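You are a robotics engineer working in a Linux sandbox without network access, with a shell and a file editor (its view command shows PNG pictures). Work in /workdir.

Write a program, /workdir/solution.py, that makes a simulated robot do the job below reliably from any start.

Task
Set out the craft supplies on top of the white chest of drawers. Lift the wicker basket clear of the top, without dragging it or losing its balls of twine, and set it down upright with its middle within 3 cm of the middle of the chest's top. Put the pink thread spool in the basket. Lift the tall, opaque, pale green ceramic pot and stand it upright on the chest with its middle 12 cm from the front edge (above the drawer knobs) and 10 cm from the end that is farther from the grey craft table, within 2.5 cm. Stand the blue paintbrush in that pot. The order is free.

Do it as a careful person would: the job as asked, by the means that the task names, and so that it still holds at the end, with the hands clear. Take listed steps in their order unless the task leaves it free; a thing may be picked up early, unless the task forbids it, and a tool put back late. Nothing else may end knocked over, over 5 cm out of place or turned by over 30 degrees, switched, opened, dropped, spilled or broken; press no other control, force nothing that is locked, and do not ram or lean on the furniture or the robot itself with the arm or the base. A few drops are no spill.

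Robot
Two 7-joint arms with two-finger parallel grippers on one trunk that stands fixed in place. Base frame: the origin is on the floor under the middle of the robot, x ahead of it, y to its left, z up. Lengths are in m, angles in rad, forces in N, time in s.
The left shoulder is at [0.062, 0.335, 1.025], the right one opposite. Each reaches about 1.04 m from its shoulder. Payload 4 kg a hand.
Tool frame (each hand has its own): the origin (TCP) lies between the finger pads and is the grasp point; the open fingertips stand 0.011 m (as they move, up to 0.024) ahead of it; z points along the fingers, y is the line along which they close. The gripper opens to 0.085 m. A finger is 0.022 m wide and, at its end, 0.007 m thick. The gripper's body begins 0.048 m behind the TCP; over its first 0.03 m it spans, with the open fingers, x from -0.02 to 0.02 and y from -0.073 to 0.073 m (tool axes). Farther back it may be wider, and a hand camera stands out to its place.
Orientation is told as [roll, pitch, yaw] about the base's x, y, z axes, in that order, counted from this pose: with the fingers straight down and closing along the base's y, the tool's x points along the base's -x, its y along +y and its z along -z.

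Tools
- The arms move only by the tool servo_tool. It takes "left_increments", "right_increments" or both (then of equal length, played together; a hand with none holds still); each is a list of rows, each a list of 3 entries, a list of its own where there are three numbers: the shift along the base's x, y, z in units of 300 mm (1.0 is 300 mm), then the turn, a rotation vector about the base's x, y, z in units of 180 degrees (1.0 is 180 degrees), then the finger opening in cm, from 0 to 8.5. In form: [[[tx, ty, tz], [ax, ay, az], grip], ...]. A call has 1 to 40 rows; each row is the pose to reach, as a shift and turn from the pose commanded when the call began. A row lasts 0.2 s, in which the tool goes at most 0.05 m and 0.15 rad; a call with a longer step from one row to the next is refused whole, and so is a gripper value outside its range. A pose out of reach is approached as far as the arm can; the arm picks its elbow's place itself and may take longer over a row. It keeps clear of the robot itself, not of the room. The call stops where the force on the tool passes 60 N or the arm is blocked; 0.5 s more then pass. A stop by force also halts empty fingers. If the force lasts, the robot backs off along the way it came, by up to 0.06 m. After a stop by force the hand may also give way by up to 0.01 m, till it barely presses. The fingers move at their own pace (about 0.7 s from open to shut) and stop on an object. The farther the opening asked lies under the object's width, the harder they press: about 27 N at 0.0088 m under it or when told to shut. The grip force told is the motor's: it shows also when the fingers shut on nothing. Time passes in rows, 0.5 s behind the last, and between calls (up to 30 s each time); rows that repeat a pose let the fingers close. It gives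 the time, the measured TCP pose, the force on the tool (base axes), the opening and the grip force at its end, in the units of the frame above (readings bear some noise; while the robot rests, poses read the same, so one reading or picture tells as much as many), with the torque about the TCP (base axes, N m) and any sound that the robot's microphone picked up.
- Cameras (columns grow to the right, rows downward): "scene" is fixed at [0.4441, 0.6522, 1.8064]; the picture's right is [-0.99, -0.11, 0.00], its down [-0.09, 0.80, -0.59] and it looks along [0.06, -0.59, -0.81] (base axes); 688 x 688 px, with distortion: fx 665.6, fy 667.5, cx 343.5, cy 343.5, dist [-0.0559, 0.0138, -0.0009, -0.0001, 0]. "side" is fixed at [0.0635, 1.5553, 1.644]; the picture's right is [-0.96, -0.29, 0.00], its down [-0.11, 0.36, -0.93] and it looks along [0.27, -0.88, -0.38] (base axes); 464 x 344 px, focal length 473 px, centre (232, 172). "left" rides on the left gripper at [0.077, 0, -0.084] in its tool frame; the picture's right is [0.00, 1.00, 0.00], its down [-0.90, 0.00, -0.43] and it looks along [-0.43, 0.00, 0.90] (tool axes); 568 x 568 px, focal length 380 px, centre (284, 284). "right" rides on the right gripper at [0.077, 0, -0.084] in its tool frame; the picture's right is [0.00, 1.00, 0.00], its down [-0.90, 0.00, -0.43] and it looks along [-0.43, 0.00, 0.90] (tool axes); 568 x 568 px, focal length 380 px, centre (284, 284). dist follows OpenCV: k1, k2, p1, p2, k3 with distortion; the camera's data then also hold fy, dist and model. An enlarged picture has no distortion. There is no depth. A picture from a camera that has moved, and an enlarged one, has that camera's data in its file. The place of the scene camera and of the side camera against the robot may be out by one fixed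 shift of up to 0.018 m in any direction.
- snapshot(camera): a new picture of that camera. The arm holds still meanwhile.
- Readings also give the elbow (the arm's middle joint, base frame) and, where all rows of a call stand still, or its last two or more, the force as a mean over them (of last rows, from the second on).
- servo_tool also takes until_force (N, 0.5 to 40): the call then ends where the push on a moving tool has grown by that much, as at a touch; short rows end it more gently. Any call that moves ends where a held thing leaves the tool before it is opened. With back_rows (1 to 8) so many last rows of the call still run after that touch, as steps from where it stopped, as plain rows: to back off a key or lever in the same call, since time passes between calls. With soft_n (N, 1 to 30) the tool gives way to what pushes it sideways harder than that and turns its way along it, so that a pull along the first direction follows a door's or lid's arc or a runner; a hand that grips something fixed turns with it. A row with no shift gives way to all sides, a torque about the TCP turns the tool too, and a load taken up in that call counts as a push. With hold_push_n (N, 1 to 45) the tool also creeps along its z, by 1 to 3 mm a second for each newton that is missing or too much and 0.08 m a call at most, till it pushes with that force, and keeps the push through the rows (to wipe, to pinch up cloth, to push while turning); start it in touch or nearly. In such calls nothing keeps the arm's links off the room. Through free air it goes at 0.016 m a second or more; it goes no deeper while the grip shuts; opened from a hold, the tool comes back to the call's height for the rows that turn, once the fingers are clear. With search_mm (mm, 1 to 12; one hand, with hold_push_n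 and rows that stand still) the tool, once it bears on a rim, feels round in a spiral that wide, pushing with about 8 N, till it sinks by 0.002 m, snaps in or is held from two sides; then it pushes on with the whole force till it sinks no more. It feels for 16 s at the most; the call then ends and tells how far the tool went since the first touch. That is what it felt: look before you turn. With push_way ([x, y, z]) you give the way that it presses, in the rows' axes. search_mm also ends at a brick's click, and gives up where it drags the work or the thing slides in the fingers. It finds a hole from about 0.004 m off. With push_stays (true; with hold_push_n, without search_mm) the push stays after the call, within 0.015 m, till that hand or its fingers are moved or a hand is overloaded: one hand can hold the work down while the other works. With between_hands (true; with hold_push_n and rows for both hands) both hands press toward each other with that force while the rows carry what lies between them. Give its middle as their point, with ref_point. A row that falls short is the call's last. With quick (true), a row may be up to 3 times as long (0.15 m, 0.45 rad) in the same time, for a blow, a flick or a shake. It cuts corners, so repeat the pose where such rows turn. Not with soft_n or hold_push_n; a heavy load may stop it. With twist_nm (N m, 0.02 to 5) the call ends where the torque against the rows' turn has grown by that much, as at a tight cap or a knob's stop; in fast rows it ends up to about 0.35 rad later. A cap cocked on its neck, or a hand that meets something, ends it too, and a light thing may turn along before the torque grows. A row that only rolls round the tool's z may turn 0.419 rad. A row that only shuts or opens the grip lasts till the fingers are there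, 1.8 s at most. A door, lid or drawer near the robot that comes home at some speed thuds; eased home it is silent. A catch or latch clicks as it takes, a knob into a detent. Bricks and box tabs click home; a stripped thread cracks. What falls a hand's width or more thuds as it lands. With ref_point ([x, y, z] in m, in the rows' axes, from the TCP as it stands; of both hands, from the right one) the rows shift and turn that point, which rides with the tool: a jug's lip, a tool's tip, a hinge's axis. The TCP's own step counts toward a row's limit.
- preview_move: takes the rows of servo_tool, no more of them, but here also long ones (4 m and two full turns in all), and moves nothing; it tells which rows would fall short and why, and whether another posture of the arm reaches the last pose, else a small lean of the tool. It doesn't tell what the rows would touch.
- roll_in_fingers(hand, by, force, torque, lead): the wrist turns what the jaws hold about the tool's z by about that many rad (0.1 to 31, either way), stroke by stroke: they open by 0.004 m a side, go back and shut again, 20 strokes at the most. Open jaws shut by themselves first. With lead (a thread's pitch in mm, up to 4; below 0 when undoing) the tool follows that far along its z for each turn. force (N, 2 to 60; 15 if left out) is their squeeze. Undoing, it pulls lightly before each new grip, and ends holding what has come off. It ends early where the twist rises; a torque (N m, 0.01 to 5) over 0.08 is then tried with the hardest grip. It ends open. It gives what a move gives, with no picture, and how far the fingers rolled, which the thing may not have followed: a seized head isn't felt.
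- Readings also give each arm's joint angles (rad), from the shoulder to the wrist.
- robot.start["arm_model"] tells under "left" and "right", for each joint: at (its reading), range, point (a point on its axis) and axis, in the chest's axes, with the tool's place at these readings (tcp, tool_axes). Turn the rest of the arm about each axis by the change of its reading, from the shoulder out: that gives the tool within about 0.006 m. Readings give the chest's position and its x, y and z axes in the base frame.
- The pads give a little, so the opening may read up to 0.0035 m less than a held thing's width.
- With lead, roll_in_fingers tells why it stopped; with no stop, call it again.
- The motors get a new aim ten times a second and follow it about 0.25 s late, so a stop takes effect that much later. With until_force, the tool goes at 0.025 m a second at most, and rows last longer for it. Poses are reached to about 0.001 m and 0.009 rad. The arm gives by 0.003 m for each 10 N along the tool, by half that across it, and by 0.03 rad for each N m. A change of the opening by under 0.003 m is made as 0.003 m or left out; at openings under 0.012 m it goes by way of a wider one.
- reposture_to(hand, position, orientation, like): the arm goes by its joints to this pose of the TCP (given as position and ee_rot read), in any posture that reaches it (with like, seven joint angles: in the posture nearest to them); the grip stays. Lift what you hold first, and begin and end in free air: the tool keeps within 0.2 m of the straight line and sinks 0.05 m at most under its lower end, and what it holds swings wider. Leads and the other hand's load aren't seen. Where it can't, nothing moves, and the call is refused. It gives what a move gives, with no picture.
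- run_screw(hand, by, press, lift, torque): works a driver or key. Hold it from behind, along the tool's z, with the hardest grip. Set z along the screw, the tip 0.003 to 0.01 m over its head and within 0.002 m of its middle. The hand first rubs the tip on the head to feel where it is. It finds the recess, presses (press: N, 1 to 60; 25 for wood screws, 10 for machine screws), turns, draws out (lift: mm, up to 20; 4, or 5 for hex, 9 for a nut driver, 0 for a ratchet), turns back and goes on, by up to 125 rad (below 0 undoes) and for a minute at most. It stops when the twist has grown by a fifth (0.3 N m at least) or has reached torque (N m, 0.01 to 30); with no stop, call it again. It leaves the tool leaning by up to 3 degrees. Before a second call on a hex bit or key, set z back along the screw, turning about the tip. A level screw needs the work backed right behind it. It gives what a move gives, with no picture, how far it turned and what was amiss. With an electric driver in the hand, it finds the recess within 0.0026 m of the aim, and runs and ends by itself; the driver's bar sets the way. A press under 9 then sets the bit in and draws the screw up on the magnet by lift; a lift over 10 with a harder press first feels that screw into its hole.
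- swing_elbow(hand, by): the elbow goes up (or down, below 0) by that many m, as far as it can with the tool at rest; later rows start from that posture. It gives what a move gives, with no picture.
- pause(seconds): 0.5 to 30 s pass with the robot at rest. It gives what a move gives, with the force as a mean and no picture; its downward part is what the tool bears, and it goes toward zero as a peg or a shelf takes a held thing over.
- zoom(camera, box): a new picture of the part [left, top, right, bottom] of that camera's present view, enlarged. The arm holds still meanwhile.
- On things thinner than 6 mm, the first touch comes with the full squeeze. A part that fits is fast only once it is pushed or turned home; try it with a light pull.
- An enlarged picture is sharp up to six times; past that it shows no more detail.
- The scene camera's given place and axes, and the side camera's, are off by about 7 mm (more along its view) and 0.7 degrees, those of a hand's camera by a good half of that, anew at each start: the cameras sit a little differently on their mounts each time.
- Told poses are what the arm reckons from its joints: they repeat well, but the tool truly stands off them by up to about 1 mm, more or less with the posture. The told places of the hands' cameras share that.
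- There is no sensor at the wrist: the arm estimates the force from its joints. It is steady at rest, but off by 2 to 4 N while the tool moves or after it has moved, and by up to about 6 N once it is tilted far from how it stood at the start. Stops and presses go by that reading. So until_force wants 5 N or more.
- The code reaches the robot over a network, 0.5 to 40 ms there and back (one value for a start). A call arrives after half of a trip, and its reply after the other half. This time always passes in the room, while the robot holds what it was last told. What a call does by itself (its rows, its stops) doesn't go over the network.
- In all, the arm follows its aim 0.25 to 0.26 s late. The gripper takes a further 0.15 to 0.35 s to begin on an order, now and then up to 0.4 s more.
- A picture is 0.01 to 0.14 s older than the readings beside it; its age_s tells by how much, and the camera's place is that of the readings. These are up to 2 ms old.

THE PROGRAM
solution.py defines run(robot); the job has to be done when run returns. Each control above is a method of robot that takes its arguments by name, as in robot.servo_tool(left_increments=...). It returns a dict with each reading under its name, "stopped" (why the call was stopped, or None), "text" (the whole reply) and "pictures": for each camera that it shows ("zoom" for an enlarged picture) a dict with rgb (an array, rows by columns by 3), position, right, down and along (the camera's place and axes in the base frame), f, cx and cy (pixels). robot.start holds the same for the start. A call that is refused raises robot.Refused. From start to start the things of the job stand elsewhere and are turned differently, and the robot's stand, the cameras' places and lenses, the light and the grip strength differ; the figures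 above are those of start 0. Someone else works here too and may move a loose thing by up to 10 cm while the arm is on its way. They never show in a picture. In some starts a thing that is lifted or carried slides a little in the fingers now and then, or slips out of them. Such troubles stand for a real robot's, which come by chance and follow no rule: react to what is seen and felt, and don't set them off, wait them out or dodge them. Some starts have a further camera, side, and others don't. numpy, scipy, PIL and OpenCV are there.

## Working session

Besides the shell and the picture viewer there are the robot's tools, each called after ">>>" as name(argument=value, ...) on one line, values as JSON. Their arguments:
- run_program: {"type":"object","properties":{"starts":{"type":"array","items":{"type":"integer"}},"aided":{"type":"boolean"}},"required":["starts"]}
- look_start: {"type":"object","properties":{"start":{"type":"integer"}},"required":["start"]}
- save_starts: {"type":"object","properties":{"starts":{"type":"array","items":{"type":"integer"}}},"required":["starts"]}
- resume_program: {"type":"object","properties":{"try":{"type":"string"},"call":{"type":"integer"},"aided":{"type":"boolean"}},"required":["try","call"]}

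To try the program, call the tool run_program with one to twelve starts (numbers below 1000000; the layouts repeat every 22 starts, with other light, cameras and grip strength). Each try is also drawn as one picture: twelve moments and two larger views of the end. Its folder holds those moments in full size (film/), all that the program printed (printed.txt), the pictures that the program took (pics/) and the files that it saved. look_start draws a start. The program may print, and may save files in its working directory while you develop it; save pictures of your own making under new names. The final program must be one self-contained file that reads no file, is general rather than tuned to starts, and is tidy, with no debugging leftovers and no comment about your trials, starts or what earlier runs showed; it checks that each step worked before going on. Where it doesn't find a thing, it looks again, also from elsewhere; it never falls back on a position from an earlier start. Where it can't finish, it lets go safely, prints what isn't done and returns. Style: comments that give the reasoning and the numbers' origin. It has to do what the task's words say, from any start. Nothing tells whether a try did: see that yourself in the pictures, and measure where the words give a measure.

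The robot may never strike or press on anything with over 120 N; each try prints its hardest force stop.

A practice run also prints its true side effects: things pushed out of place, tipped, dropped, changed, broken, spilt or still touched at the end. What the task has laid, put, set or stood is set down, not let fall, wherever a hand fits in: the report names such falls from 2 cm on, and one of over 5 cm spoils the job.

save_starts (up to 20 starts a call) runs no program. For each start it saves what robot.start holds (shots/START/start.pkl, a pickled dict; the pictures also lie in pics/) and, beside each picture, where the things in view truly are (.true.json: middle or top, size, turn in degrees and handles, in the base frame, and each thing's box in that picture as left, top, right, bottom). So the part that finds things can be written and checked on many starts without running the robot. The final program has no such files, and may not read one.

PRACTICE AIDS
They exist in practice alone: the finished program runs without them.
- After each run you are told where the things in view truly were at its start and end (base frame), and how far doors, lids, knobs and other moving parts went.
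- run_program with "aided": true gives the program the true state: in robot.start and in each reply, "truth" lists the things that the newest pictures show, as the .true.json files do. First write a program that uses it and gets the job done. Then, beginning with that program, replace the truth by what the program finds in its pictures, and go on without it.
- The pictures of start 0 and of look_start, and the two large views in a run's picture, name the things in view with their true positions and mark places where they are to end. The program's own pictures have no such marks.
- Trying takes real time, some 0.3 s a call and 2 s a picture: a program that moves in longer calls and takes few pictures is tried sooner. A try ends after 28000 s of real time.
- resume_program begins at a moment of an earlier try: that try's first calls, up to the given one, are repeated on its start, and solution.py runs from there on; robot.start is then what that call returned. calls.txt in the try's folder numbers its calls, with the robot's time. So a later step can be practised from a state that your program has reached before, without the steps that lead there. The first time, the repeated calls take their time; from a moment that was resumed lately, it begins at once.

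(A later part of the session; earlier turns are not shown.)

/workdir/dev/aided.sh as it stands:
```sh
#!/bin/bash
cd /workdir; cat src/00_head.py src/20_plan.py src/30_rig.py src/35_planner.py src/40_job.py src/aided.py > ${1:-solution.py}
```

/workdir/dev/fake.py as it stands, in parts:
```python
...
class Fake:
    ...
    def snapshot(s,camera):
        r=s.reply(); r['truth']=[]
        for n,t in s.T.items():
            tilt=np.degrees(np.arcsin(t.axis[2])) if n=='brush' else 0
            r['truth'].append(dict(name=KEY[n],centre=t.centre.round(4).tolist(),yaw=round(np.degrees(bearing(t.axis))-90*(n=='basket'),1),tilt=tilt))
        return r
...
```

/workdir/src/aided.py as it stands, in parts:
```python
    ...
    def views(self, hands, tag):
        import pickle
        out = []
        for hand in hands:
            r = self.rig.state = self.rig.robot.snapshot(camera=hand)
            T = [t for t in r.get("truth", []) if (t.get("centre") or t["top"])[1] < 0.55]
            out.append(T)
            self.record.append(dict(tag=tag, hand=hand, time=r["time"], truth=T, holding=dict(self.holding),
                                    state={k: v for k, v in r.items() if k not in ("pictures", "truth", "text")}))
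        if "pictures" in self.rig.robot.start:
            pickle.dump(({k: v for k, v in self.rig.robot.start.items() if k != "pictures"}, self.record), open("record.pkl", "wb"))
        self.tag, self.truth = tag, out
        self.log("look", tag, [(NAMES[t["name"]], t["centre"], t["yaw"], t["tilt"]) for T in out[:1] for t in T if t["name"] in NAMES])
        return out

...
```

```bash
cd /workdir; cat src/40_job.py
```

```text
# ---------------------------------------------------------------- the job

NEAR = 0.055        # this far back along the fingers, the fingertips are still above the pot's rim
WITHIN = 0.012      # a place counts as met well inside the task's 2.5 and 3 cm
ROUNDS = 20         # four steps and room for setbacks


def camera_pose(place, azimuth, tilt):
    """Tool pose with the hand camera at this place; it looks 25 degrees steeper than the fingers."""
    axes = tool_axes(azimuth, tilt)
    return place - axes @ CAMERA, axes


# In front of each shoulder, high enough for the other arm to work under it and for the camera
# to take in all that the arms can reach.
PARK = {hand: camera_pose(np.array([0.41, side * 0.28, 1.49]), -side * 0.2, 0.65) for hand, side in zip(HANDS, (1, -1))}

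# More places to look from, in the chest's axes: hand, the camera's place, azimuth and tilt.
OVER_POT = ("left", [-0.05, 0.0, 0.40], -1.3, 1.05)
LOOKOUTS = [("left", [-0.10, 0.22, 0.45], 0.0, 0.65), ("right", [-0.10, -0.20, 0.45], 0.0, 0.65), OVER_POT,
            ("right", [-0.12, -0.05, 0.45], 0.9, 0.9), ("left", [-0.25, 0.05, 0.42], 0.0, 0.7)]


class Job:
    def __init__(self, robot):
        self.rig, self.world = Rig(robot), World()
        self.plan = Planner(self.rig, self.world)
        self.postures = {}      # each arm's joints when it was first parked
        self.holding = {}       # hand: the name of what it has shut on

    # ------------------------------------------------------------ moving the empty hand

    def run_path(self, hand, path):
        stopped = self.rig.play({hand: path})
        if stopped or np.linalg.norm(self.rig.pose(hand)[0] - path[-1][0]) > 0.01:
            raise Setback(f"the {hand} hand did not get through ({stopped})")

    def travel(self, hand, *goals):
        """Goes to the first goal with a free route, the way that winds the arm's roll joints least."""
        rig = self.rig
        for goal in goals:
            routes = list(self.plan.routes(hand, rig.joints(hand), rig.pose(hand), goal, hand_spheres(OPEN)))
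            if routes:
                rig.asked[hand] = OPEN
                return self.run_path(hand, min(routes, key=lambda route: np.abs(route[1][::2]).sum())[0])
        raise NoWay(f"no free way for the {hand} hand")

    def park(self, hand):
        """Brings an arm back to its parked posture, from which all plans begin.

        The last part goes by the joints, else the elbow would drift a little more each time.
        On that part the tool may sink 0.05 m, so it begins that much above the standing brush.
        """
        rig, (place, axes), goal = self.rig, self.rig.pose(hand), PARK[hand]
        if hand not in self.postures:
            self.travel(hand, goal)
            self.postures[hand] = rig.joints(hand)
        elif np.abs(rig.joints(hand) - self.postures[hand]).max() > 0.1:
            rise, spin = TOP + 0.30 - place[2], split_axes(axes)[2]
            if rise > 0.02:
                places = place + (goal[0] - place) * rise / (goal[0][2] - place[2]), place + rise * UP
                leans = axes, join_axes([*split_axes(goal[1])[:2], spin]), tool_axes(spin, 0.0)
                self.travel(hand, *itertools.product(places, leans))
            try:
                rig.reposture(hand, goal, self.postures[hand])
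            except rig.robot.Refused:
                self.travel(hand, goal)

    def go_to_look(self, hand, place, azimuth, tilt):
        chest = self.world.chest
        self.travel(hand, camera_pose(to_base(chest, place), bearing(chest.axis) + azimuth, tilt))

    # ------------------------------------------------------------ looking

    def survey(self):
        """Finds everything anew: from the parked hands, and from elsewhere what they don't see."""
        for hand in HANDS:
            self.park(hand)
        self.world.things.clear()
        views = self.views(HANDS, "survey")
        if self.world.chest is None:
            self.find_chest(views)
        self.locate(views, TASK_THINGS)
        for lookout in LOOKOUTS:
            missing = [name for name in TASK_THINGS if name not in self.world.things]
            if missing:
                self.go_to_look(*lookout)
                self.locate(self.views(lookout[:1], "lookout"), missing)
                self.park(lookout[0])

    def confirm(self, hands, name, allowed, needed=True):
        """Looks at a thing from close by; a setback if it has moved by more than is allowed."""
        before = self.world.things[name]
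        seen = self.locate(self.views(hands, "confirm " + name), [name])
        now = self.world.things[name]
        if np.linalg.norm(now.centre - before.centre) > allowed or abs(now.axis @ before.axis) < 0.985:
            raise Setback(f"the {name} has been moved")
        if needed and not seen:
            raise Setback(f"the {name} is not where it was")

    # ------------------------------------------------------------ taking and setting down

    def close_in(self, hands, name, poses):
        """From the stand-off to a hold, with a look at each stage; `poses` gives the hands' goals."""
        rig, hold = self.rig, HOLDS[name]
        self.confirm(hands, name, 0.015)
        rig.asked.update(dict.fromkeys(hands, hold.opening))
        if rig.feel({hand: backed(pose, NEAR) for hand, pose in poses().items()}, 0.004) > 0.006:
            raise Setback(f"a hand met something on its way to the {name}")
        self.confirm(hands, name, 0.008)
        # The brush is thin, so the fingertips feel for the top beside it and then just clear it.
        beyond = 0.004 if name == "brush" else 0.0
        for hand, pose in poses().items():
            left = rig.feel({hand: backed(pose, -beyond)}, 0.003 + beyond)
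            self.log("approach left", name, left)
            if left > 0.005 + beyond:
                raise Setback(f"a hand met something on its way to the {name}")
        if beyond:
            rig.shift(hands, 0.0015 * UP)
        self.confirm(hands, name, 0.008, needed=False)
        rig.grip(hands, 0.0)
        self.holding = dict.fromkeys(hands, name)
        self.log("grip", name, [(rig.width(hand), rig.pose(hand)[0]) for hand in hands])
        self.check_hold(None)

    def check_hold(self, stopped):
        for hand, name in self.holding.items():
            least, most = HOLDS[name].widths
            if not least < self.rig.width(hand) < most:
                raise Setback(f"the {hand} hand has no hold on the {name}")
        if stopped:
            raise Setback(f"the carry was stopped ({stopped})")

    def set_down(self, poses, release):
        """Lowers what is held till it bears, up to 12 mm past where it should, and lets go."""
        rig = self.rig
        left = rig.feel({hand: shifted(pose, -0.012 * UP) for hand, pose in poses.items()}, 0.02)
        self.log("set down early by", left - 0.012, [(rig.state[hand + "_wrist_force"], rig.width(hand)) for hand in poses])
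        self.check_hold(None)
        if left > 0.04:
            return False
        rig.shift(poses, 0.001 * UP)
        rig.grip(poses, release)
        self.holding = {}
        return True

    def move(self, name, berths, hands=HANDS):
        """Takes the spool, the pot or the brush to one of the berths, else to a free place."""
        rig, world = self.rig, self.world
        grasp, path = self.plan.way_to_grasp(name, berths, hands)
        hand = grasp.hand
        self.log("grasp", name, hand, np.degrees(split_axes(grasp.pose[1])))
        self.run_path(hand, path)
        self.close_in([hand], name, lambda: {hand: grasp_pose(name, world.things[name], grasp.pose[1])})
        cargo = self.plan.cargo(name, rig.pose(hand))
        self.check_hold(rig.shift([hand], HOLDS[name].lift * UP))
        if not self.deliver(hand, cargo, berths):
            self.park(other(hand))
            self.deliver(hand, cargo, self.plan.spare_berths)
            raise Setback(f"the {name} could not be put in its place")

    def deliver(self, hand, cargo, berths):
        """Carries the cargo over a berth, looks, corrects, and sets it down; tells whether it did."""
        rig, name = self.rig, next(iter(cargo))
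        for looks in range(4):
            way = self.plan.way_to_berth(hand, rig.joints(hand), rig.pose(hand), cargo, berths)
            if way is None:
                return False
            path, berth = way
            self.log("berth", name, to_local(self.world.chest, berth.pose[0]), np.degrees(split_axes(berth.pose[1])), np.degrees(split_axes(berth.above[1])), len(path),
                     self.plan.room(hand, chain(berth), HOLDS[name].release, tuple(cargo)))
            settled = looks and np.linalg.norm(berth.above[0] - rig.pose(hand)[0]) < 0.03
            self.check_hold(rig.play({hand: path}))
            if not settled:
                self.look_ahead(hand, cargo, berths)
            elif self.set_down({hand: berth.pose}, HOLDS[name].release):
                self.world.things.update({rider: from_hand(held, berth.pose) for rider, held in cargo.items()})
                self.run_path(hand, line(rig.pose(hand), berth.away, step=0.015))
                return True
            else:
                self.check_hold(rig.play({hand: line(rig.pose(hand), berth.above, step=0.015)}))
                self.look_ahead(hand, cargo, berths)
        return False

    def look_ahead(self, hand, cargo, berths):
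        """Finds the basket or the pot anew before anything goes in, and the brush in the fingers."""
        if berths == self.plan.basket_berths:
            self.locate(self.views([hand], "above basket"), ["basket"])
        elif berths == self.plan.pot_berths:
            self.go_to_look(*OVER_POT)
            views = self.views(HANDS, "above pot")
            self.locate(views, ["pot"])
            self.check_cargo(hand, cargo)
        else:
            self.views([hand], "above top")
            self.check_cargo(hand, cargo)

    def move_basket(self):
        rig, world, hold = self.rig, self.world, HOLDS["basket"]
        option = self.plan.way_for_basket()
        self.log("basket", np.degrees(option[0]), option[1])
        for hand, pose in rim_grasps(world.things["basket"], *option).items():
            self.travel(hand, backed(pose, STAND_OFF))
        self.close_in(HANDS, "basket", lambda: rim_grasps(world.things["basket"], *option))
        self.check_hold(rig.shift(HANDS, hold.lift * UP))
        self.views(HANDS, "lifted")
        stations = basket_stations(world.things["basket"], world.chest)
        self.check_hold(rig.play({hand: riding(rig.pose(hand), stations) for hand in HANDS}))
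        if not self.set_down({hand: shifted(rig.pose(hand), -hold.lift * UP) for hand in HANDS}, hold.release):
            raise Setback("the basket came down on something")
        for name in world.riders("basket"):
            del world.things[name]
        world.things["basket"] = world.chest
        rig.play({hand: line(rig.pose(hand), backed(rig.pose(hand), STAND_OFF), step=0.015) for hand in HANDS})

    def let_go(self):
        """Lowers whatever the hands still hold till it bears, opens them and draws them back."""
        rig = self.rig
        loaded = [hand for hand in self.holding if rig.width(hand) > 0.003]
        if loaded:
            drop = min(rig.pose(hand)[0][2] for hand in loaded) - TOP
            rig.feel({hand: shifted(rig.pose(hand), -drop * UP) for hand in loaded}, drop)
        for hand, name in self.holding.items():
            rig.grip([hand], HOLDS[name].release)
        self.holding = {}
        for hand in HANDS:
            if rig.pose(hand)[0][2] < TOP + 0.2:
                rig.feel({hand: backed(rig.pose(hand), STAND_OFF)}, 0.01)

    # ------------------------------------------------------------ what to do next

    def undone(self):
        """The things that the last survey did not show in their places."""
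        world, things = self.world, self.world.things
        done = {"spool": world.spool_in_basket(), "brush": world.brush_in_pot(),
                "pot": "pot" in things and apart(things["pot"].centre, world.pot_goal().centre) < WITHIN,
                "basket": "basket" in things and apart(things["basket"].centre, world.chest.centre) < WITHIN}
        return [name for name in ("spool", "pot", "brush", "basket") if not done[name]]

    def steps(self, undone):
        """What may be done now, best first: the small things clear the way for the basket."""
        plan, things = self.plan, self.world.things
        todo = [name for name in undone if name in things]
        if "spool" in todo and "basket" in things:
            yield lambda: self.move("spool", plan.basket_berths)
        if "pot" in todo and ("brush" not in todo or plan.brush_can_follow()):
            yield lambda: self.move("pot", plan.goal_berths)
        if "brush" in todo and "pot" not in undone:
            yield lambda: self.move("brush", plan.pot_berths, ("right",))
        if "brush" in todo:
            yield lambda: self.move("brush", plan.spare_berths, ("right", "left"))
        if "pot" in todo:
            yield lambda: self.move("pot", plan.goal_berths)
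        if "basket" in todo:
            yield self.move_basket
        if "spool" in todo:
            yield lambda: self.move("spool", plan.spare_berths)

    def work(self):
        """Looks, does one step, and looks again, till all is in place; gives what is not."""
        undone = list(TASK_THINGS)
        for _ in range(ROUNDS):
            try:
                self.survey()
                undone = self.undone()
                for step in self.steps(undone):
                    try:
                        step()
                        break
                    except NoWay as reason:
                        self.log("NOWAY", reason)
                        if self.holding:
                            raise
                else:
                    break
            except (Setback, self.rig.robot.Refused) as setback:
                self.log("SETBACK", setback, self.rig.state.get("stopped"), self.rig.joints("left"), self.rig.joints("right"))
                print(f"Setback: {setback}.")
                self.let_go()
        return undone
```

```bash
cd /workdir; python - <<'E'
import re
s=open('src/aided.py').read()
s=s.replace('''r = self.rig.state = self.rig.robot.snapshot(camera=hand)''','''r = self.rig.robot.snapshot(camera=hand)''')
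s=s.replace('''time=r["time"], truth=T''','''time=self.rig.state.get("time"), truth=T''')
s=s.replace('''state={k: v for k, v in r.items() if k not in ("pictures", "truth", "text")}''','''state={k: v for k, v in self.rig.state.items() if k not in ("pictures", "truth", "text", "arm_model")}''')
open('src/aided.py','w').write(s)
E
cat dev/aided.sh; sh dev/aided.sh; wc -l solution.py; ls runs
```

```text
#!/bin/bash
cd /workdir; cat src/00_head.py src/20_plan.py src/30_rig.py src/35_planner.py src/40_job.py src/aided.py > ${1:-solution.py}
1081 solution.py
003_start0
004_start1
005_start0
005_start1
005_start10
005_start16
005_start5
005_start6
006_start0
007_start1
007_start10
007_start11
007_start2
007_start3
007_start4
007_start5
007_start6
007_start7
007_start8
007_start9
008_start0
008_start1
008_start10
008_start11
008_start2
008_start3
008_start4
008_start5
008_start6
008_start7
008_start8
008_start9
```

>>> run_program(starts=[0], aided=true)

```text
start 0: the program ran to its end; ended at 200 s after 101 calls; force stops 0; side effects: none; picture: runs/009_start0/film.png
truly, at the start (base frame, m): wicker basket middle [0.74, 0.16, 0.925], turned -90.0 degrees; chest of drawers top top [0.66, 0.0, 0.86], turned -90.0 degrees; thread spool middle [0.451, 0.062, 0.881], turned -105.0 degrees; brush pot middle [0.505, 0.273, 0.915], turned 48.0 degrees; art brush middle [0.562, -0.113, 0.865], turned -176.0 degrees
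truly, at the end (base frame, m): wicker basket middle [0.66, 0.0, 0.925], turned -90.0 degrees; chest of drawers top top [0.66, 0.0, 0.86], turned -90.0 degrees; thread spool middle [0.71, 0.11, 0.889], turned -59.0 degrees; brush pot middle [0.554, -0.301, 0.915], turned 4.0 degrees; art brush middle [0.565, -0.321, 0.964], turned -61.0 degrees
truly, parts that move: top chest drawer slides from 0 (shut) to 343 (open) mm: 0 at the start, 0 to 0 on the way, 0 at the end; second chest drawer slides from 0 (shut) to 343 (open) mm: 0 at the start, 0 to 0 on the way, 0 at the end; wide daylight lamp switch turns from -14 (shut) to 14 (open) degrees: 14 at the start, 14 to 14 on the way, 14 at the end
Setback: the spool has been moved.
not done: []
```

```bash
cd /workdir; cut -c1-260 runs/009_start0/log.txt; ls runs/009_start0/pics | head -80
```

```text
[15.3] look survey [('basket', [0.74, 0.16, 0.925], -90.0, 0), ('spool', [0.451, 0.062, 0.881], -105.0, 0), ('pot', [0.505, 0.273, 0.915], 48.0, 0), ('brush', [0.562, -0.113, 0.865], -176.0, 0)]
[15.3] grasp spool left [  0. -14.   0.]
[19.5] look confirm spool [('basket', [0.74, 0.16, 0.925], -90.0, 0), ('spool', [0.451, 0.062, 0.881], -105.0, 0), ('pot', [0.505, 0.273, 0.915], 48.0, 0), ('brush', [0.562, -0.113, 0.865], -176.0, 0)]
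[21.9] look confirm spool [('basket', [0.74, 0.16, 0.925], -90.0, 0), ('spool', [0.528, 0.069, 0.881], -105.0, 0), ('pot', [0.505, 0.273, 0.915], 48.0, 0), ('brush', [0.562, -0.113, 0.865], -176.0, 0)]
[21.9] MOVED confirm spool spool [0.451 0.062 0.881] [0.528 0.069 0.881] -105.0 0
[21.9] SETBACK the spool has been moved None [ 0.323  0.386 -0.539  1.794  0.478  0.894 -1.098] [ 0.258 -0.232  0.106  1.157 -0.009  1.567  0.049]
[32.4] look survey [('basket', [0.74, 0.16, 0.925], -90.0, 0), ('spool', [0.528, 0.069, 0.881], -105.0, 0), ('pot', [0.505, 0.273, 0.915], 48.0, 0), ('brush', [0.562, -0.113, 0.865], -176.0, 0)]
[32.4] grasp spool left [  0. -14.   0.]
[36.5] look confirm spool [('basket', [0.74, 0.16, 0.925], -90.0, 0), ('spool', [0.528, 0.069, 0.881], -105.0, 0), ('pot', [0.505, 0.273, 0.915], 48.0, 0), ('brush', [0.562, -0.113, 0.865], -176.0, 0)]
[38.8] look confirm spool [('basket', [0.74, 0.16, 0.925], -90.0, 0), ('spool', [0.528, 0.069, 0.881], -105.0, 0), ('pot', [0.505, 0.273, 0.915], 48.0, 0), ('brush', [0.562, -0.113, 0.865], -176.0, 0)]
[41.5] approach left spool 0.00035266323889229193
[41.5] look confirm spool [('basket', [0.74, 0.16, 0.925], -90.0, 0), ('spool', [0.528, 0.069, 0.881], -105.0, 0), ('pot', [0.505, 0.273, 0.915], 48.0, 0), ('brush', [0.562, -0.113, 0.865], -176.0, 0)]
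[43.2] grip spool [(0.0272, array([0.5254, 0.0692, 0.8993]))]
[44.4] berth spool [0.128  0.2683 0.0478] [10.1294 -9.9657 45.0143] [ 18.2325 -18.0682  45.0028] 17 0.014034464629174126
[48.4] look above basket [('basket', [0.74, 0.16, 0.925], -90.0, 0), ('spool', [0.793, 0.272, 1.029], -60.0, 11), ('pot', [0.505, 0.273, 0.915], 48.0, 0), ('brush', [0.562, -0.113, 0.865], -176.0, 0)]
[48.4] berth spool [0.128  0.2683 0.0478] [10.1294 -9.9657 45.0143] [ 18.2325 -18.0682  45.0028] 3 0.014034464629174126
[56.5] set down early by -0.0005938824194249067 [([-1.3, -0.1, 1.1], 0.0272)]
[68.2] look survey [('basket', [0.74, 0.16, 0.925], -90.0, 0), ('spool', [0.79, 0.27, 0.889], -59.0, 0), ('pot', [0.505, 0.273, 0.915], 48.0, 0), ('brush', [0.562, -0.113, 0.865], -176.0, 0)]
[68.2] grasp pot left [  0. -40.   0.]
[72.0] look confirm pot [('basket', [0.74, 0.16, 0.925], -90.0, 0), ('spool', [0.79, 0.27, 0.889], -59.0, 0), ('pot', [0.505, 0.273, 0.915], 48.0, 0), ('brush', [0.562, -0.113, 0.865], -176.0, 0)]
[74.6] look confirm pot [('basket', [0.74, 0.16, 0.925], -90.0, 0), ('spool', [0.79, 0.27, 0.889], -59.0, 0), ('pot', [0.505, 0.273, 0.915], 48.0, 0), ('brush', [0.562, -0.113, 0.865], -176.0, 0)]
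[77.4] approach left pot 0.0008831760866328068
[77.4] look confirm pot [('basket', [0.74, 0.16, 0.925], -90.0, 0), ('spool', [0.79, 0.27, 0.889], -59.0, 0), ('pot', [0.505, 0.273, 0.915], 48.0, 0), ('brush', [0.562, -0.113, 0.865], -176.0, 0)]
[79.4] grip pot [(0.0728, array([0.5051, 0.2725, 0.9495]))]
[80.7] berth pot [-0.1053 -0.3004  0.0895] [-28.1442 -28.4138 -44.4536] [-28.1442 -28.4138 -44.4536] 22 0.02
[85.8] look above top [('basket', [0.74, 0.16, 0.925], -90.0, 0), ('spool', [0.79, 0.27, 0.889], -59.0, 0), ('pot', [0.554, -0.3, 0.945], 3.0, 0), ('brush', [0.562, -0.113, 0.865], -176.0, 0)]
[85.8] held pot [-0.0004 -0.0003  0.0002] 3.0 0 [-0.0036 -0.0008  1.    ]
[85.8] berth pot [-0.1053 -0.3004  0.0895] [-28.1442 -28.4138 -44.4536] [-28.1442 -28.4138 -44.4536] 3 0.02
[89.2] set down early by 0.00021852583367084656 [([-2.4, -0.2, 1.4], 0.0728)]
[100.8] look survey [('basket', [0.74, 0.16, 0.925], -90.0, 0), ('spool', [0.79, 0.27, 0.889], -59.0, 0), ('pot', [0.554, -0.301, 0.915], 4.0, 0), ('brush', [0.562, -0.113, 0.865], -176.0, 0)]
[100.8] grasp brush right [   1.0463  -14.9635 -176.    ]
[108.2] look confirm brush [('basket', [0.74, 0.16, 0.925], -90.0, 0), ('spool', [0.79, 0.27, 0.889], -59.0, 0), ('pot', [0.554, -0.301, 0.915], 4.0, 0), ('brush', [0.562, -0.113, 0.865], -176.0, 0)]
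[110.5] look confirm brush [('basket', [0.74, 0.16, 0.925], -90.0, 0), ('spool', [0.79, 0.27, 0.889], -59.0, 0), ('pot', [0.554, -0.301, 0.915], 4.0, 0), ('brush', [0.562, -0.113, 0.865], -176.0, 0)]
[113.6] approach left brush 0.004913219040560838
[114.3] look confirm brush [('basket', [0.74, 0.16, 0.925], -90.0, 0), ('spool', [0.79, 0.27, 0.889], -59.0, 0), ('pot', [0.554, -0.301, 0.915], 4.0, 0), ('brush', [0.562, -0.113, 0.865], -176.0, 0)]
[116.0] grip brush [(0.0092, array([ 0.5341, -0.1142,  0.8872]))]
[117.3] berth brush [-0.1039 -0.3055  0.1484] [-52.3704 -29.4924 -60.4401] [-52.3704 -29.4924 -60.4401] 57 0.01946449172096992
[134.9] look above pot [('basket', [0.74, 0.16, 0.925], -90.0, 0), ('spool', [0.79, 0.27, 0.889], -59.0, 0), ('pot', [0.554, -0.301, 0.915], 4.0, 0), ('brush', [0.568, -0.327, 1.106], -61.0, 75)]
[134.9] held brush [-0.0006 -0.0009 -0.    ] -61.0 75 [ 0.126  -0.2239  0.9664]
[134.9] berth brush [-0.1039 -0.3055  0.1484] [-52.3704 -29.4924 -60.4401] [-52.3704 -29.4924 -60.4401] 3 0.01946449172096992
[142.4] set down early by -0.002080237282792335 [([5.1, 1.4, -0.3], 0.0092)]
[159.8] look survey [('basket', [0.74, 0.16, 0.925], -90.0, 0), ('spool', [0.79, 0.27, 0.889], -59.0, 0), ('pot', [0.554, -0.301, 0.915], 4.0, 0), ('brush', [0.565, -0.321, 0.964], -61.0, 60)]
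[159.8] basket 25.0 0.0
[168.6] look confirm basket [('basket', [0.74, 0.16, 0.925], -90.0, 0), ('spool', [0.79, 0.27, 0.889], -59.0, 0), ('pot', [0.554, -0.301, 0.915], 4.0, 0), ('brush', [0.565, -0.321, 0.964], -61.0, 60)]
[171.2] look confirm basket [('basket', [0.74, 0.16, 0.925], -90.0, 0), ('spool', [0.79, 0.27, 0.889], -59.0, 0), ('pot', [0.554, -0.301, 0.915], 4.0, 0), ('brush', [0.565, -0.321, 0.964], -61.0, 60)]
[173.9] approach left basket 0.0006782329983124767
[176.8] approach left basket 0.0007483314773548096
[176.8] look confirm basket [('basket', [0.74, 0.16, 0.925], -90.0, 0), ('spool', [0.79, 0.27, 0.889], -59.0, 0), ('pot', [0.554, -0.301, 0.915], 4.0, 0), ('brush', [0.565, -0.321, 0.964], -61.0, 60)]
[178.9] grip basket [(0.0081, array([0.7396, 0.3347, 0.9777])), (0.0081, array([ 0.7399, -0.0142,  0.9777]))]
[180.4] look lifted [('basket', [0.74, 0.16, 0.966], -90.0, 0), ('spool', [0.789, 0.27, 0.93], -59.0, 0), ('pot', [0.554, -0.301, 0.915], 4.0, 0), ('brush', [0.565, -0.321, 0.964], -61.0, 60)]
[186.2] set down early by 0.003121507861321239 [([-0.4, 3.0, 3.5], 0.0081), ([3.2, 1.8, -3.5], 0.0081)]
[199.9] look survey [('basket', [0.66, 0.0, 0.925], -90.0, 0), ('spool', [0.71, 0.11, 0.889], -59.0, 0), ('pot', [0.554, -0.301, 0.915], 4.0, 0), ('brush', [0.565, -0.321, 0.964], -61.0, 60)]
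000_left.json
000_left.png
000_right.json
000_right.png
000_scene.json
000_scene.png
000_side.json
000_side.png
005_left.json
005_left.png
006_right.json
006_right.png
008_left.json
008_left.png
011_left.json
011_left.png
016_left.json
016_left.png
017_right.json
017_right.png
020_left.json
020_left.png
022_left.json
022_left.png
025_left.json
025_left.png
030_left.json
030_left.png
040_left.json
040_left.png
041_right.json
041_right.png
044_left.json
044_left.png
046_left.json
046_left.png
049_left.json
049_left.png
054_left.json
054_left.png
064_left.json
064_left.png
065_right.json
065_right.png
068_right.json
068_right.png
070_right.json
070_right.png
074_right.json
074_right.png
082_left.json
082_left.png
083_right.json
083_right.png
095_left.json
095_left.png
096_right.json
096_right.png
100_left.json
100_left.png
101_right.json
101_right.png
103_left.json
103_left.png
104_right.json
104_right.png
107_left.json
107_left.png
108_right.json
108_right.png
112_left.json
112_left.png
113_right.json
113_right.png
125_left.json
125_left.png
126_right.json
126_right.png
```

View /workdir/runs/009_start0/film.png

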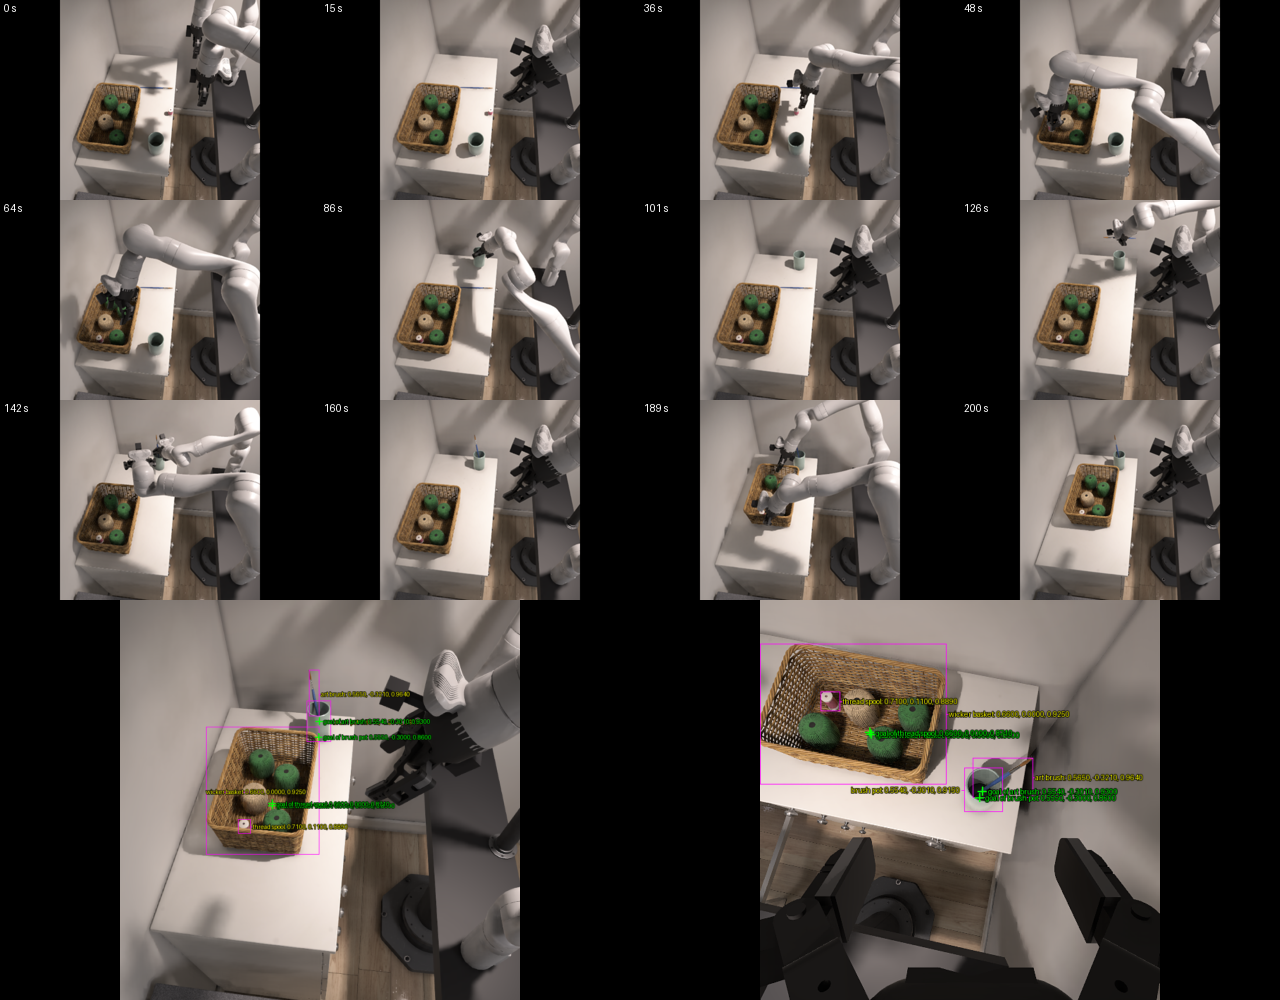

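>>> run_program(starts=[1,2,3,4,5,6,7,8,9,10,11,12], aided=true)

```text
start 1: the program ran to its end; ended at 268 s after 128 calls; force stops 0; side effects: none; picture: runs/010_start1/film.png
truly, at the start (base frame, m): wicker basket middle [0.84, 0.265, 0.925], turned -90.0 degrees; chest of drawers top top [0.76, 0.0, 0.86], turned -90.0 degrees; thread spool middle [0.571, 0.131, 0.881], turned -180.0 degrees; brush pot middle [0.613, 0.299, 0.915], turned 92.0 degrees; art brush middle [0.599, -0.295, 0.865], turned -89.0 degrees
truly, at the end (base frame, m): wicker basket middle [0.76, -0.004, 0.925], turned -90.0 degrees; chest of drawers top top [0.76, 0.0, 0.86], turned -90.0 degrees; thread spool middle [0.825, 0.11, 0.889], turned -150.0 degrees; brush pot middle [0.655, -0.3, 0.915], turned 47.0 degrees; art brush middle [0.678, -0.302, 0.963], turned 0.0 degrees
truly, parts that move: top chest drawer slides from 0 (shut) to 343 (open) mm: 0 at the start, 0 to 0 on the way, 0 at the end; second chest drawer slides from 0 (shut) to 343 (open) mm: 0 at the start, 0 to 0 on the way, 0 at the end; wide daylight lamp switch turns from -14 (shut) to 14 (open) degrees: 14 at the start, 14 to 14 on the way, 14 at the end
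Setback: the right hand has no hold on the brush.
not done: []

start 2: the program ran to its end; ended at 190 s after 93 calls; force stops 0; side effects: none; picture: runs/010_start2/film.png
truly, at the start (base frame, m): wicker basket middle [0.79, 0.261, 0.925], turned -90.0 degrees; chest of drawers top top [0.71, 0.0, 0.86], turned -90.0 degrees; thread spool middle [0.536, 0.156, 0.881], turned 57.0 degrees; brush pot middle [0.566, 0.264, 0.915], turned -176.0 degrees; art brush middle [0.56, -0.176, 0.865], turned 177.0 degrees
truly, at the end (base frame, m): wicker basket middle [0.71, -0.003, 0.925], turned -90.0 degrees; chest of drawers top top [0.71, 0.0, 0.86], turned -90.0 degrees; thread spool middle [0.765, 0.111, 0.889], turned 103.0 degrees; brush pot middle [0.605, -0.301, 0.915], turned 136.0 degrees; art brush middle [0.616, -0.321, 0.964], turned -61.0 degrees
truly, parts that move: top chest drawer slides from 0 (shut) to 343 (open) mm: 0 at the start, 0 to 0 on the way, 0 at the end; second chest drawer slides from 0 (shut) to 343 (open) mm: 0 at the start, 0 to 0 on the way, 0 at the end; wide daylight lamp switch turns from -14 (shut) to 14 (open) degrees: 14 at the start, 14 to 14 on the way, 14 at the end
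not done: []

start 3: the program ran to its end; ended at 148 s after 70 calls; force stops 0; side effects: none; picture: runs/010_start3/film.png
truly, at the start (base frame, m): wicker basket middle [0.79, 0.234, 0.925], turned -90.0 degrees; chest of drawers top top [0.71, 0.0, 0.86], turned -90.0 degrees; thread spool middle [0.561, 0.235, 0.881], turned 63.0 degrees; brush pot middle [0.551, 0.345, 0.915], turned -173.0 degrees; art brush middle [0.561, -0.146, 0.865], turned -31.0 degrees
truly, at the end (base frame, m): wicker basket middle [0.79, 0.234, 0.925], turned -90.0 degrees; chest of drawers top top [0.71, 0.0, 0.86], turned -90.0 degrees; thread spool middle [0.644, 0.308, 0.874], turned -125.0 degrees; brush pot middle [0.604, -0.298, 0.915], turned 139.0 degrees; art brush middle [0.623, -0.31, 0.964], turned -29.0 degrees
truly, parts that move: top chest drawer slides from 0 (shut) to 343 (open) mm: 0 at the start, 0 to 0 on the way, 0 at the end; second chest drawer slides from 0 (shut) to 343 (open) mm: 0 at the start, 0 to 0 on the way, 0 at the end; wide daylight lamp switch turns from -14 (shut) to 14 (open) degrees: 14 at the start, 14 to 14 on the way, 14 at the end
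Setback: the spool has been moved.
Setback: the left hand has no hold on the spool.
not done: ['spool', 'basket']

start 4: the program ran to its end; ended at 192 s after 92 calls; force stops 0; side effects: none; picture: runs/010_start4/film.png
truly, at the start (base frame, m): wicker basket middle [0.84, 0.242, 0.925], turned -90.0 degrees; chest of drawers top top [0.76, 0.0, 0.86], turned -90.0 degrees; thread spool middle [0.588, 0.217, 0.881], turned -68.0 degrees; brush pot middle [0.59, 0.329, 0.915], turned -126.0 degrees; art brush middle [0.648, -0.113, 0.865], turned -146.0 degrees
truly, at the end (base frame, m): wicker basket middle [0.76, 0.0, 0.925], turned -90.0 degrees; chest of drawers top top [0.76, 0.0, 0.86], turned -90.0 degrees; thread spool middle [0.825, 0.115, 0.889], turned -52.0 degrees; brush pot middle [0.656, -0.3, 0.915], turned -173.0 degrees; art brush middle [0.666, -0.321, 0.964], turned -62.0 degrees
truly, parts that move: top chest drawer slides from 0 (shut) to 343 (open) mm: 0 at the start, 0 to 0 on the way, 0 at the end; second chest drawer slides from 0 (shut) to 343 (open) mm: 0 at the start, 0 to 0 on the way, 0 at the end; wide daylight lamp switch turns from -14 (shut) to 14 (open) degrees: 14 at the start, 14 to 14 on the way, 14 at the end
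not done: []

start 5: the program ran to its end; ended at 214 s after 104 calls; force stops 0; side effects: none; picture: runs/010_start5/film.png
truly, at the start (base frame, m): wicker basket middle [0.79, 0.251, 0.925], turned -90.0 degrees; chest of drawers top top [0.71, 0.0, 0.86], turned -90.0 degrees; thread spool middle [0.623, 0.24, 0.881], turned 170.0 degrees; brush pot middle [0.547, 0.306, 0.915], turned -3.0 degrees; art brush middle [0.526, -0.091, 0.865], turned 60.0 degrees
truly, at the end (base frame, m): wicker basket middle [0.71, 0.0, 0.925], turned -90.0 degrees; chest of drawers top top [0.71, 0.0, 0.86], turned -90.0 degrees; thread spool middle [0.77, 0.115, 0.889], turned 171.0 degrees; brush pot middle [0.605, -0.301, 0.915], turned -48.0 degrees; art brush middle [0.627, -0.31, 0.963], turned -23.0 degrees
truly, parts that move: top chest drawer slides from 0 (shut) to 343 (open) mm: 0 at the start, 0 to 0 on the way, 0 at the end; second chest drawer slides from 0 (shut) to 343 (open) mm: 0 at the start, 0 to 0 on the way, 0 at the end; wide daylight lamp switch turns from -14 (shut) to 14 (open) degrees: 14 at the start, 14 to 14 on the way, 14 at the end
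Setback: the brush has been moved.
not done: []

start 6: the program ran to its end; ended at 242 s after 113 calls; force stops 0; side effects: none; picture: runs/010_start6/film.png
truly, at the start (base frame, m): wicker basket middle [0.74, 0.172, 0.925], turned -90.0 degrees; chest of drawers top top [0.66, 0.0, 0.86], turned -90.0 degrees; thread spool middle [0.466, 0.059, 0.881], turned 175.0 degrees; brush pot middle [0.564, 0.288, 0.915], turned -1.0 degrees; art brush middle [0.644, -0.146, 0.865], turned -74.0 degrees
truly, at the end (base frame, m): wicker basket middle [0.66, -0.001, 0.925], turned -90.0 degrees; chest of drawers top top [0.66, 0.0, 0.86], turned -90.0 degrees; thread spool middle [0.71, 0.109, 0.889], turned -141.0 degrees; brush pot middle [0.556, -0.301, 0.915], turned -45.0 degrees; art brush middle [0.556, -0.324, 0.963], turned -89.0 degrees
truly, parts that move: top chest drawer slides from 0 (shut) to 343 (open) mm: 0 at the start, 0 to 0 on the way, 0 at the end; second chest drawer slides from 0 (shut) to 343 (open) mm: 0 at the start, 0 to 0 on the way, 0 at the end; wide daylight lamp switch turns from -14 (shut) to 14 (open) degrees: 14 at the start, 14 to 14 on the way, 14 at the end
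not done: []

start 7: the program ran to its end; ended at 192 s after 92 calls; force stops 0; side effects: none; picture: runs/010_start7/film.png
truly, at the start (base frame, m): wicker basket middle [0.84, 0.16, 0.925], turned -90.0 degrees; chest of drawers top top [0.76, 0.0, 0.86], turned -90.0 degrees; thread spool middle [0.571, 0.005, 0.881], turned 68.0 degrees; brush pot middle [0.591, 0.294, 0.915], turned -19.0 degrees; art brush middle [0.603, -0.209, 0.865], turned 170.0 degrees
truly, at the end (base frame, m): wicker basket middle [0.76, 0.0, 0.925], turned -90.0 degrees; chest of drawers top top [0.76, 0.0, 0.86], turned -90.0 degrees; thread spool middle [0.819, 0.115, 0.889], turned 97.0 degrees; brush pot middle [0.656, -0.3, 0.915], turned -65.0 degrees; art brush middle [0.655, -0.324, 0.963], turned -86.0 degrees
truly, parts that move: top chest drawer slides from 0 (shut) to 343 (open) mm: 0 at the start, 0 to 0 on the way, 0 at the end; second chest drawer slides from 0 (shut) to 343 (open) mm: 0 at the start, 0 to 0 on the way, 0 at the end; wide daylight lamp switch turns from -14 (shut) to 14 (open) degrees: 14 at the start, 14 to 14 on the way, 14 at the end
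not done: []

start 8: the program ran to its end; ended at 178 s after 91 calls; force stops 0; side effects: none; picture: runs/010_start8/film.png
truly, at the start (base frame, m): wicker basket middle [0.79, 0.171, 0.925], turned -90.0 degrees; chest of drawers top top [0.71, 0.0, 0.86], turned -90.0 degrees; thread spool middle [0.55, 0.082, 0.881], turned 82.0 degrees; brush pot middle [0.566, 0.313, 0.915], turned -127.0 degrees; art brush middle [0.553, -0.205, 0.865], turned -18.0 degrees
truly, at the end (base frame, m): wicker basket middle [0.71, -0.001, 0.925], turned -90.0 degrees; chest of drawers top top [0.71, 0.0, 0.86], turned -90.0 degrees; thread spool middle [0.775, 0.109, 0.889], turned 112.0 degrees; brush pot middle [0.605, -0.301, 0.915], turned -174.0 degrees; art brush middle [0.626, -0.311, 0.964], turned -32.0 degrees
truly, parts that move: top chest drawer slides from 0 (shut) to 343 (open) mm: 0 at the start, 0 to 0 on the way, 0 at the end; second chest drawer slides from 0 (shut) to 343 (open) mm: 0 at the start, 0 to 0 on the way, 0 at the end; wide daylight lamp switch turns from -14 (shut) to 14 (open) degrees: 14 at the start, 14 to 14 on the way, 14 at the end
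not done: []

start 9: the program ran to its end; ended at 205 s after 100 calls; force stops 0; side effects: none; picture: runs/010_start9/film.png
truly, at the start (base frame, m): wicker basket middle [0.84, 0.263, 0.925], turned -90.0 degrees; chest of drawers top top [0.76, 0.0, 0.86], turned -90.0 degrees; thread spool middle [0.557, 0.206, 0.881], turned 67.0 degrees; brush pot middle [0.591, 0.306, 0.915], turned -167.0 degrees; art brush middle [0.602, 0.03, 0.865], turned -31.0 degrees
truly, at the end (base frame, m): wicker basket middle [0.76, -0.002, 0.925], turned -90.0 degrees; chest of drawers top top [0.76, 0.0, 0.86], turned -90.0 degrees; thread spool middle [0.826, 0.113, 0.889], turned 98.0 degrees; brush pot middle [0.654, -0.3, 0.915], turned 148.0 degrees; art brush middle [0.667, -0.32, 0.963], turned -61.0 degrees
truly, parts that move: top chest drawer slides from 0 (shut) to 343 (open) mm: 0 at the start, 0 to 0 on the way, 0 at the end; second chest drawer slides from 0 (shut) to 343 (open) mm: 0 at the start, 0 to 0 on the way, 0 at the end; wide daylight lamp switch turns from -14 (shut) to 14 (open) degrees: 14 at the start, 14 to 14 on the way, 14 at the end
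Setback: the spool has been moved.
not done: []

start 10: the program ran to its end; ended at 190 s after 92 calls; force stops 0; side effects: none; picture: runs/010_start10/film.png
truly, at the start (base frame, m): wicker basket middle [0.79, 0.24, 0.925], turned -90.0 degrees; chest of drawers top top [0.71, 0.0, 0.86], turned -90.0 degrees; thread spool middle [0.531, 0.0, 0.881], turned -162.0 degrees; brush pot middle [0.595, 0.361, 0.915], turned -180.0 degrees; art brush middle [0.553, -0.172, 0.865], turned 165.0 degrees
truly, at the end (base frame, m): wicker basket middle [0.71, 0.0, 0.925], turned -90.0 degrees; chest of drawers top top [0.71, 0.0, 0.86], turned -90.0 degrees; thread spool middle [0.76, 0.114, 0.889], turned -117.0 degrees; brush pot middle [0.604, -0.3, 0.915], turned 134.0 degrees; art brush middle [0.614, -0.321, 0.964], turned -62.0 degrees
truly, parts that move: top chest drawer slides from 0 (shut) to 343 (open) mm: 0 at the start, 0 to 0 on the way, 0 at the end; second chest drawer slides from 0 (shut) to 343 (open) mm: 0 at the start, 0 to 0 on the way, 0 at the end; wide daylight lamp switch turns from -14 (shut) to 14 (open) degrees: 14 at the start, 14 to 14 on the way, 14 at the end
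not done: []

start 11: the program ran to its end; ended at 206 s after 100 calls; force stops 0; side effects: none; picture: runs/010_start11/film.png
truly, at the start (base frame, m): wicker basket middle [0.79, 0.265, 0.925], turned -90.0 degrees; chest of drawers top top [0.71, 0.0, 0.86], turned -90.0 degrees; thread spool middle [0.497, 0.234, 0.881], turned -176.0 degrees; brush pot middle [0.585, 0.336, 0.915], turned 133.0 degrees; art brush middle [0.575, -0.128, 0.865], turned -46.0 degrees
truly, at the end (base frame, m): wicker basket middle [0.71, 0.001, 0.925], turned -90.0 degrees; chest of drawers top top [0.71, 0.0, 0.86], turned -90.0 degrees; thread spool middle [0.735, 0.091, 0.882], turned -47.0 degrees; brush pot middle [0.606, -0.299, 0.915], turned 84.0 degrees; art brush middle [0.616, -0.32, 0.964], turned -61.0 degrees
truly, parts that move: top chest drawer slides from 0 (shut) to 343 (open) mm: 0 at the start, 0 to 0 on the way, 0 at the end; second chest drawer slides from 0 (shut) to 343 (open) mm: 0 at the start, 0 to 0 on the way, 0 at the end; wide daylight lamp switch turns from -14 (shut) to 14 (open) degrees: 14 at the start, 14 to 14 on the way, 14 at the end
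Setback: the spool has been moved.
Setback: the left hand has no hold on the spool.
not done: []

start 12: the program ran to its end; ended at 205 s after 102 calls; force stops 0; side effects: none; picture: runs/010_start12/film.png
truly, at the start (base frame, m): wicker basket middle [0.79, 0.272, 0.925], turned -90.0 degrees; chest of drawers top top [0.71, 0.0, 0.86], turned -90.0 degrees; thread spool middle [0.519, 0.238, 0.881], turned 98.0 degrees; brush pot middle [0.614, 0.346, 0.915], turned 89.0 degrees; art brush middle [0.573, -0.191, 0.865], turned 162.0 degrees
truly, at the end (base frame, m): wicker basket middle [0.711, -0.004, 0.925], turned -90.0 degrees; chest of drawers top top [0.71, 0.0, 0.86], turned -90.0 degrees; thread spool middle [0.761, 0.111, 0.889], turned 144.0 degrees; brush pot middle [0.603, -0.3, 0.915], turned 39.0 degrees; art brush middle [0.613, -0.321, 0.963], turned -59.0 degrees
truly, parts that move: top chest drawer slides from 0 (shut) to 343 (open) mm: 0 at the start, 0 to 0 on the way, 0 at the end; second chest drawer slides from 0 (shut) to 343 (open) mm: 0 at the start, 0 to 0 on the way, 0 at the end; wide daylight lamp switch turns from -14 (shut) to 14 (open) degrees: 14 at the start, 14 to 14 on the way, 14 at the end
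Setback: the pot has been moved.
not done: []
```

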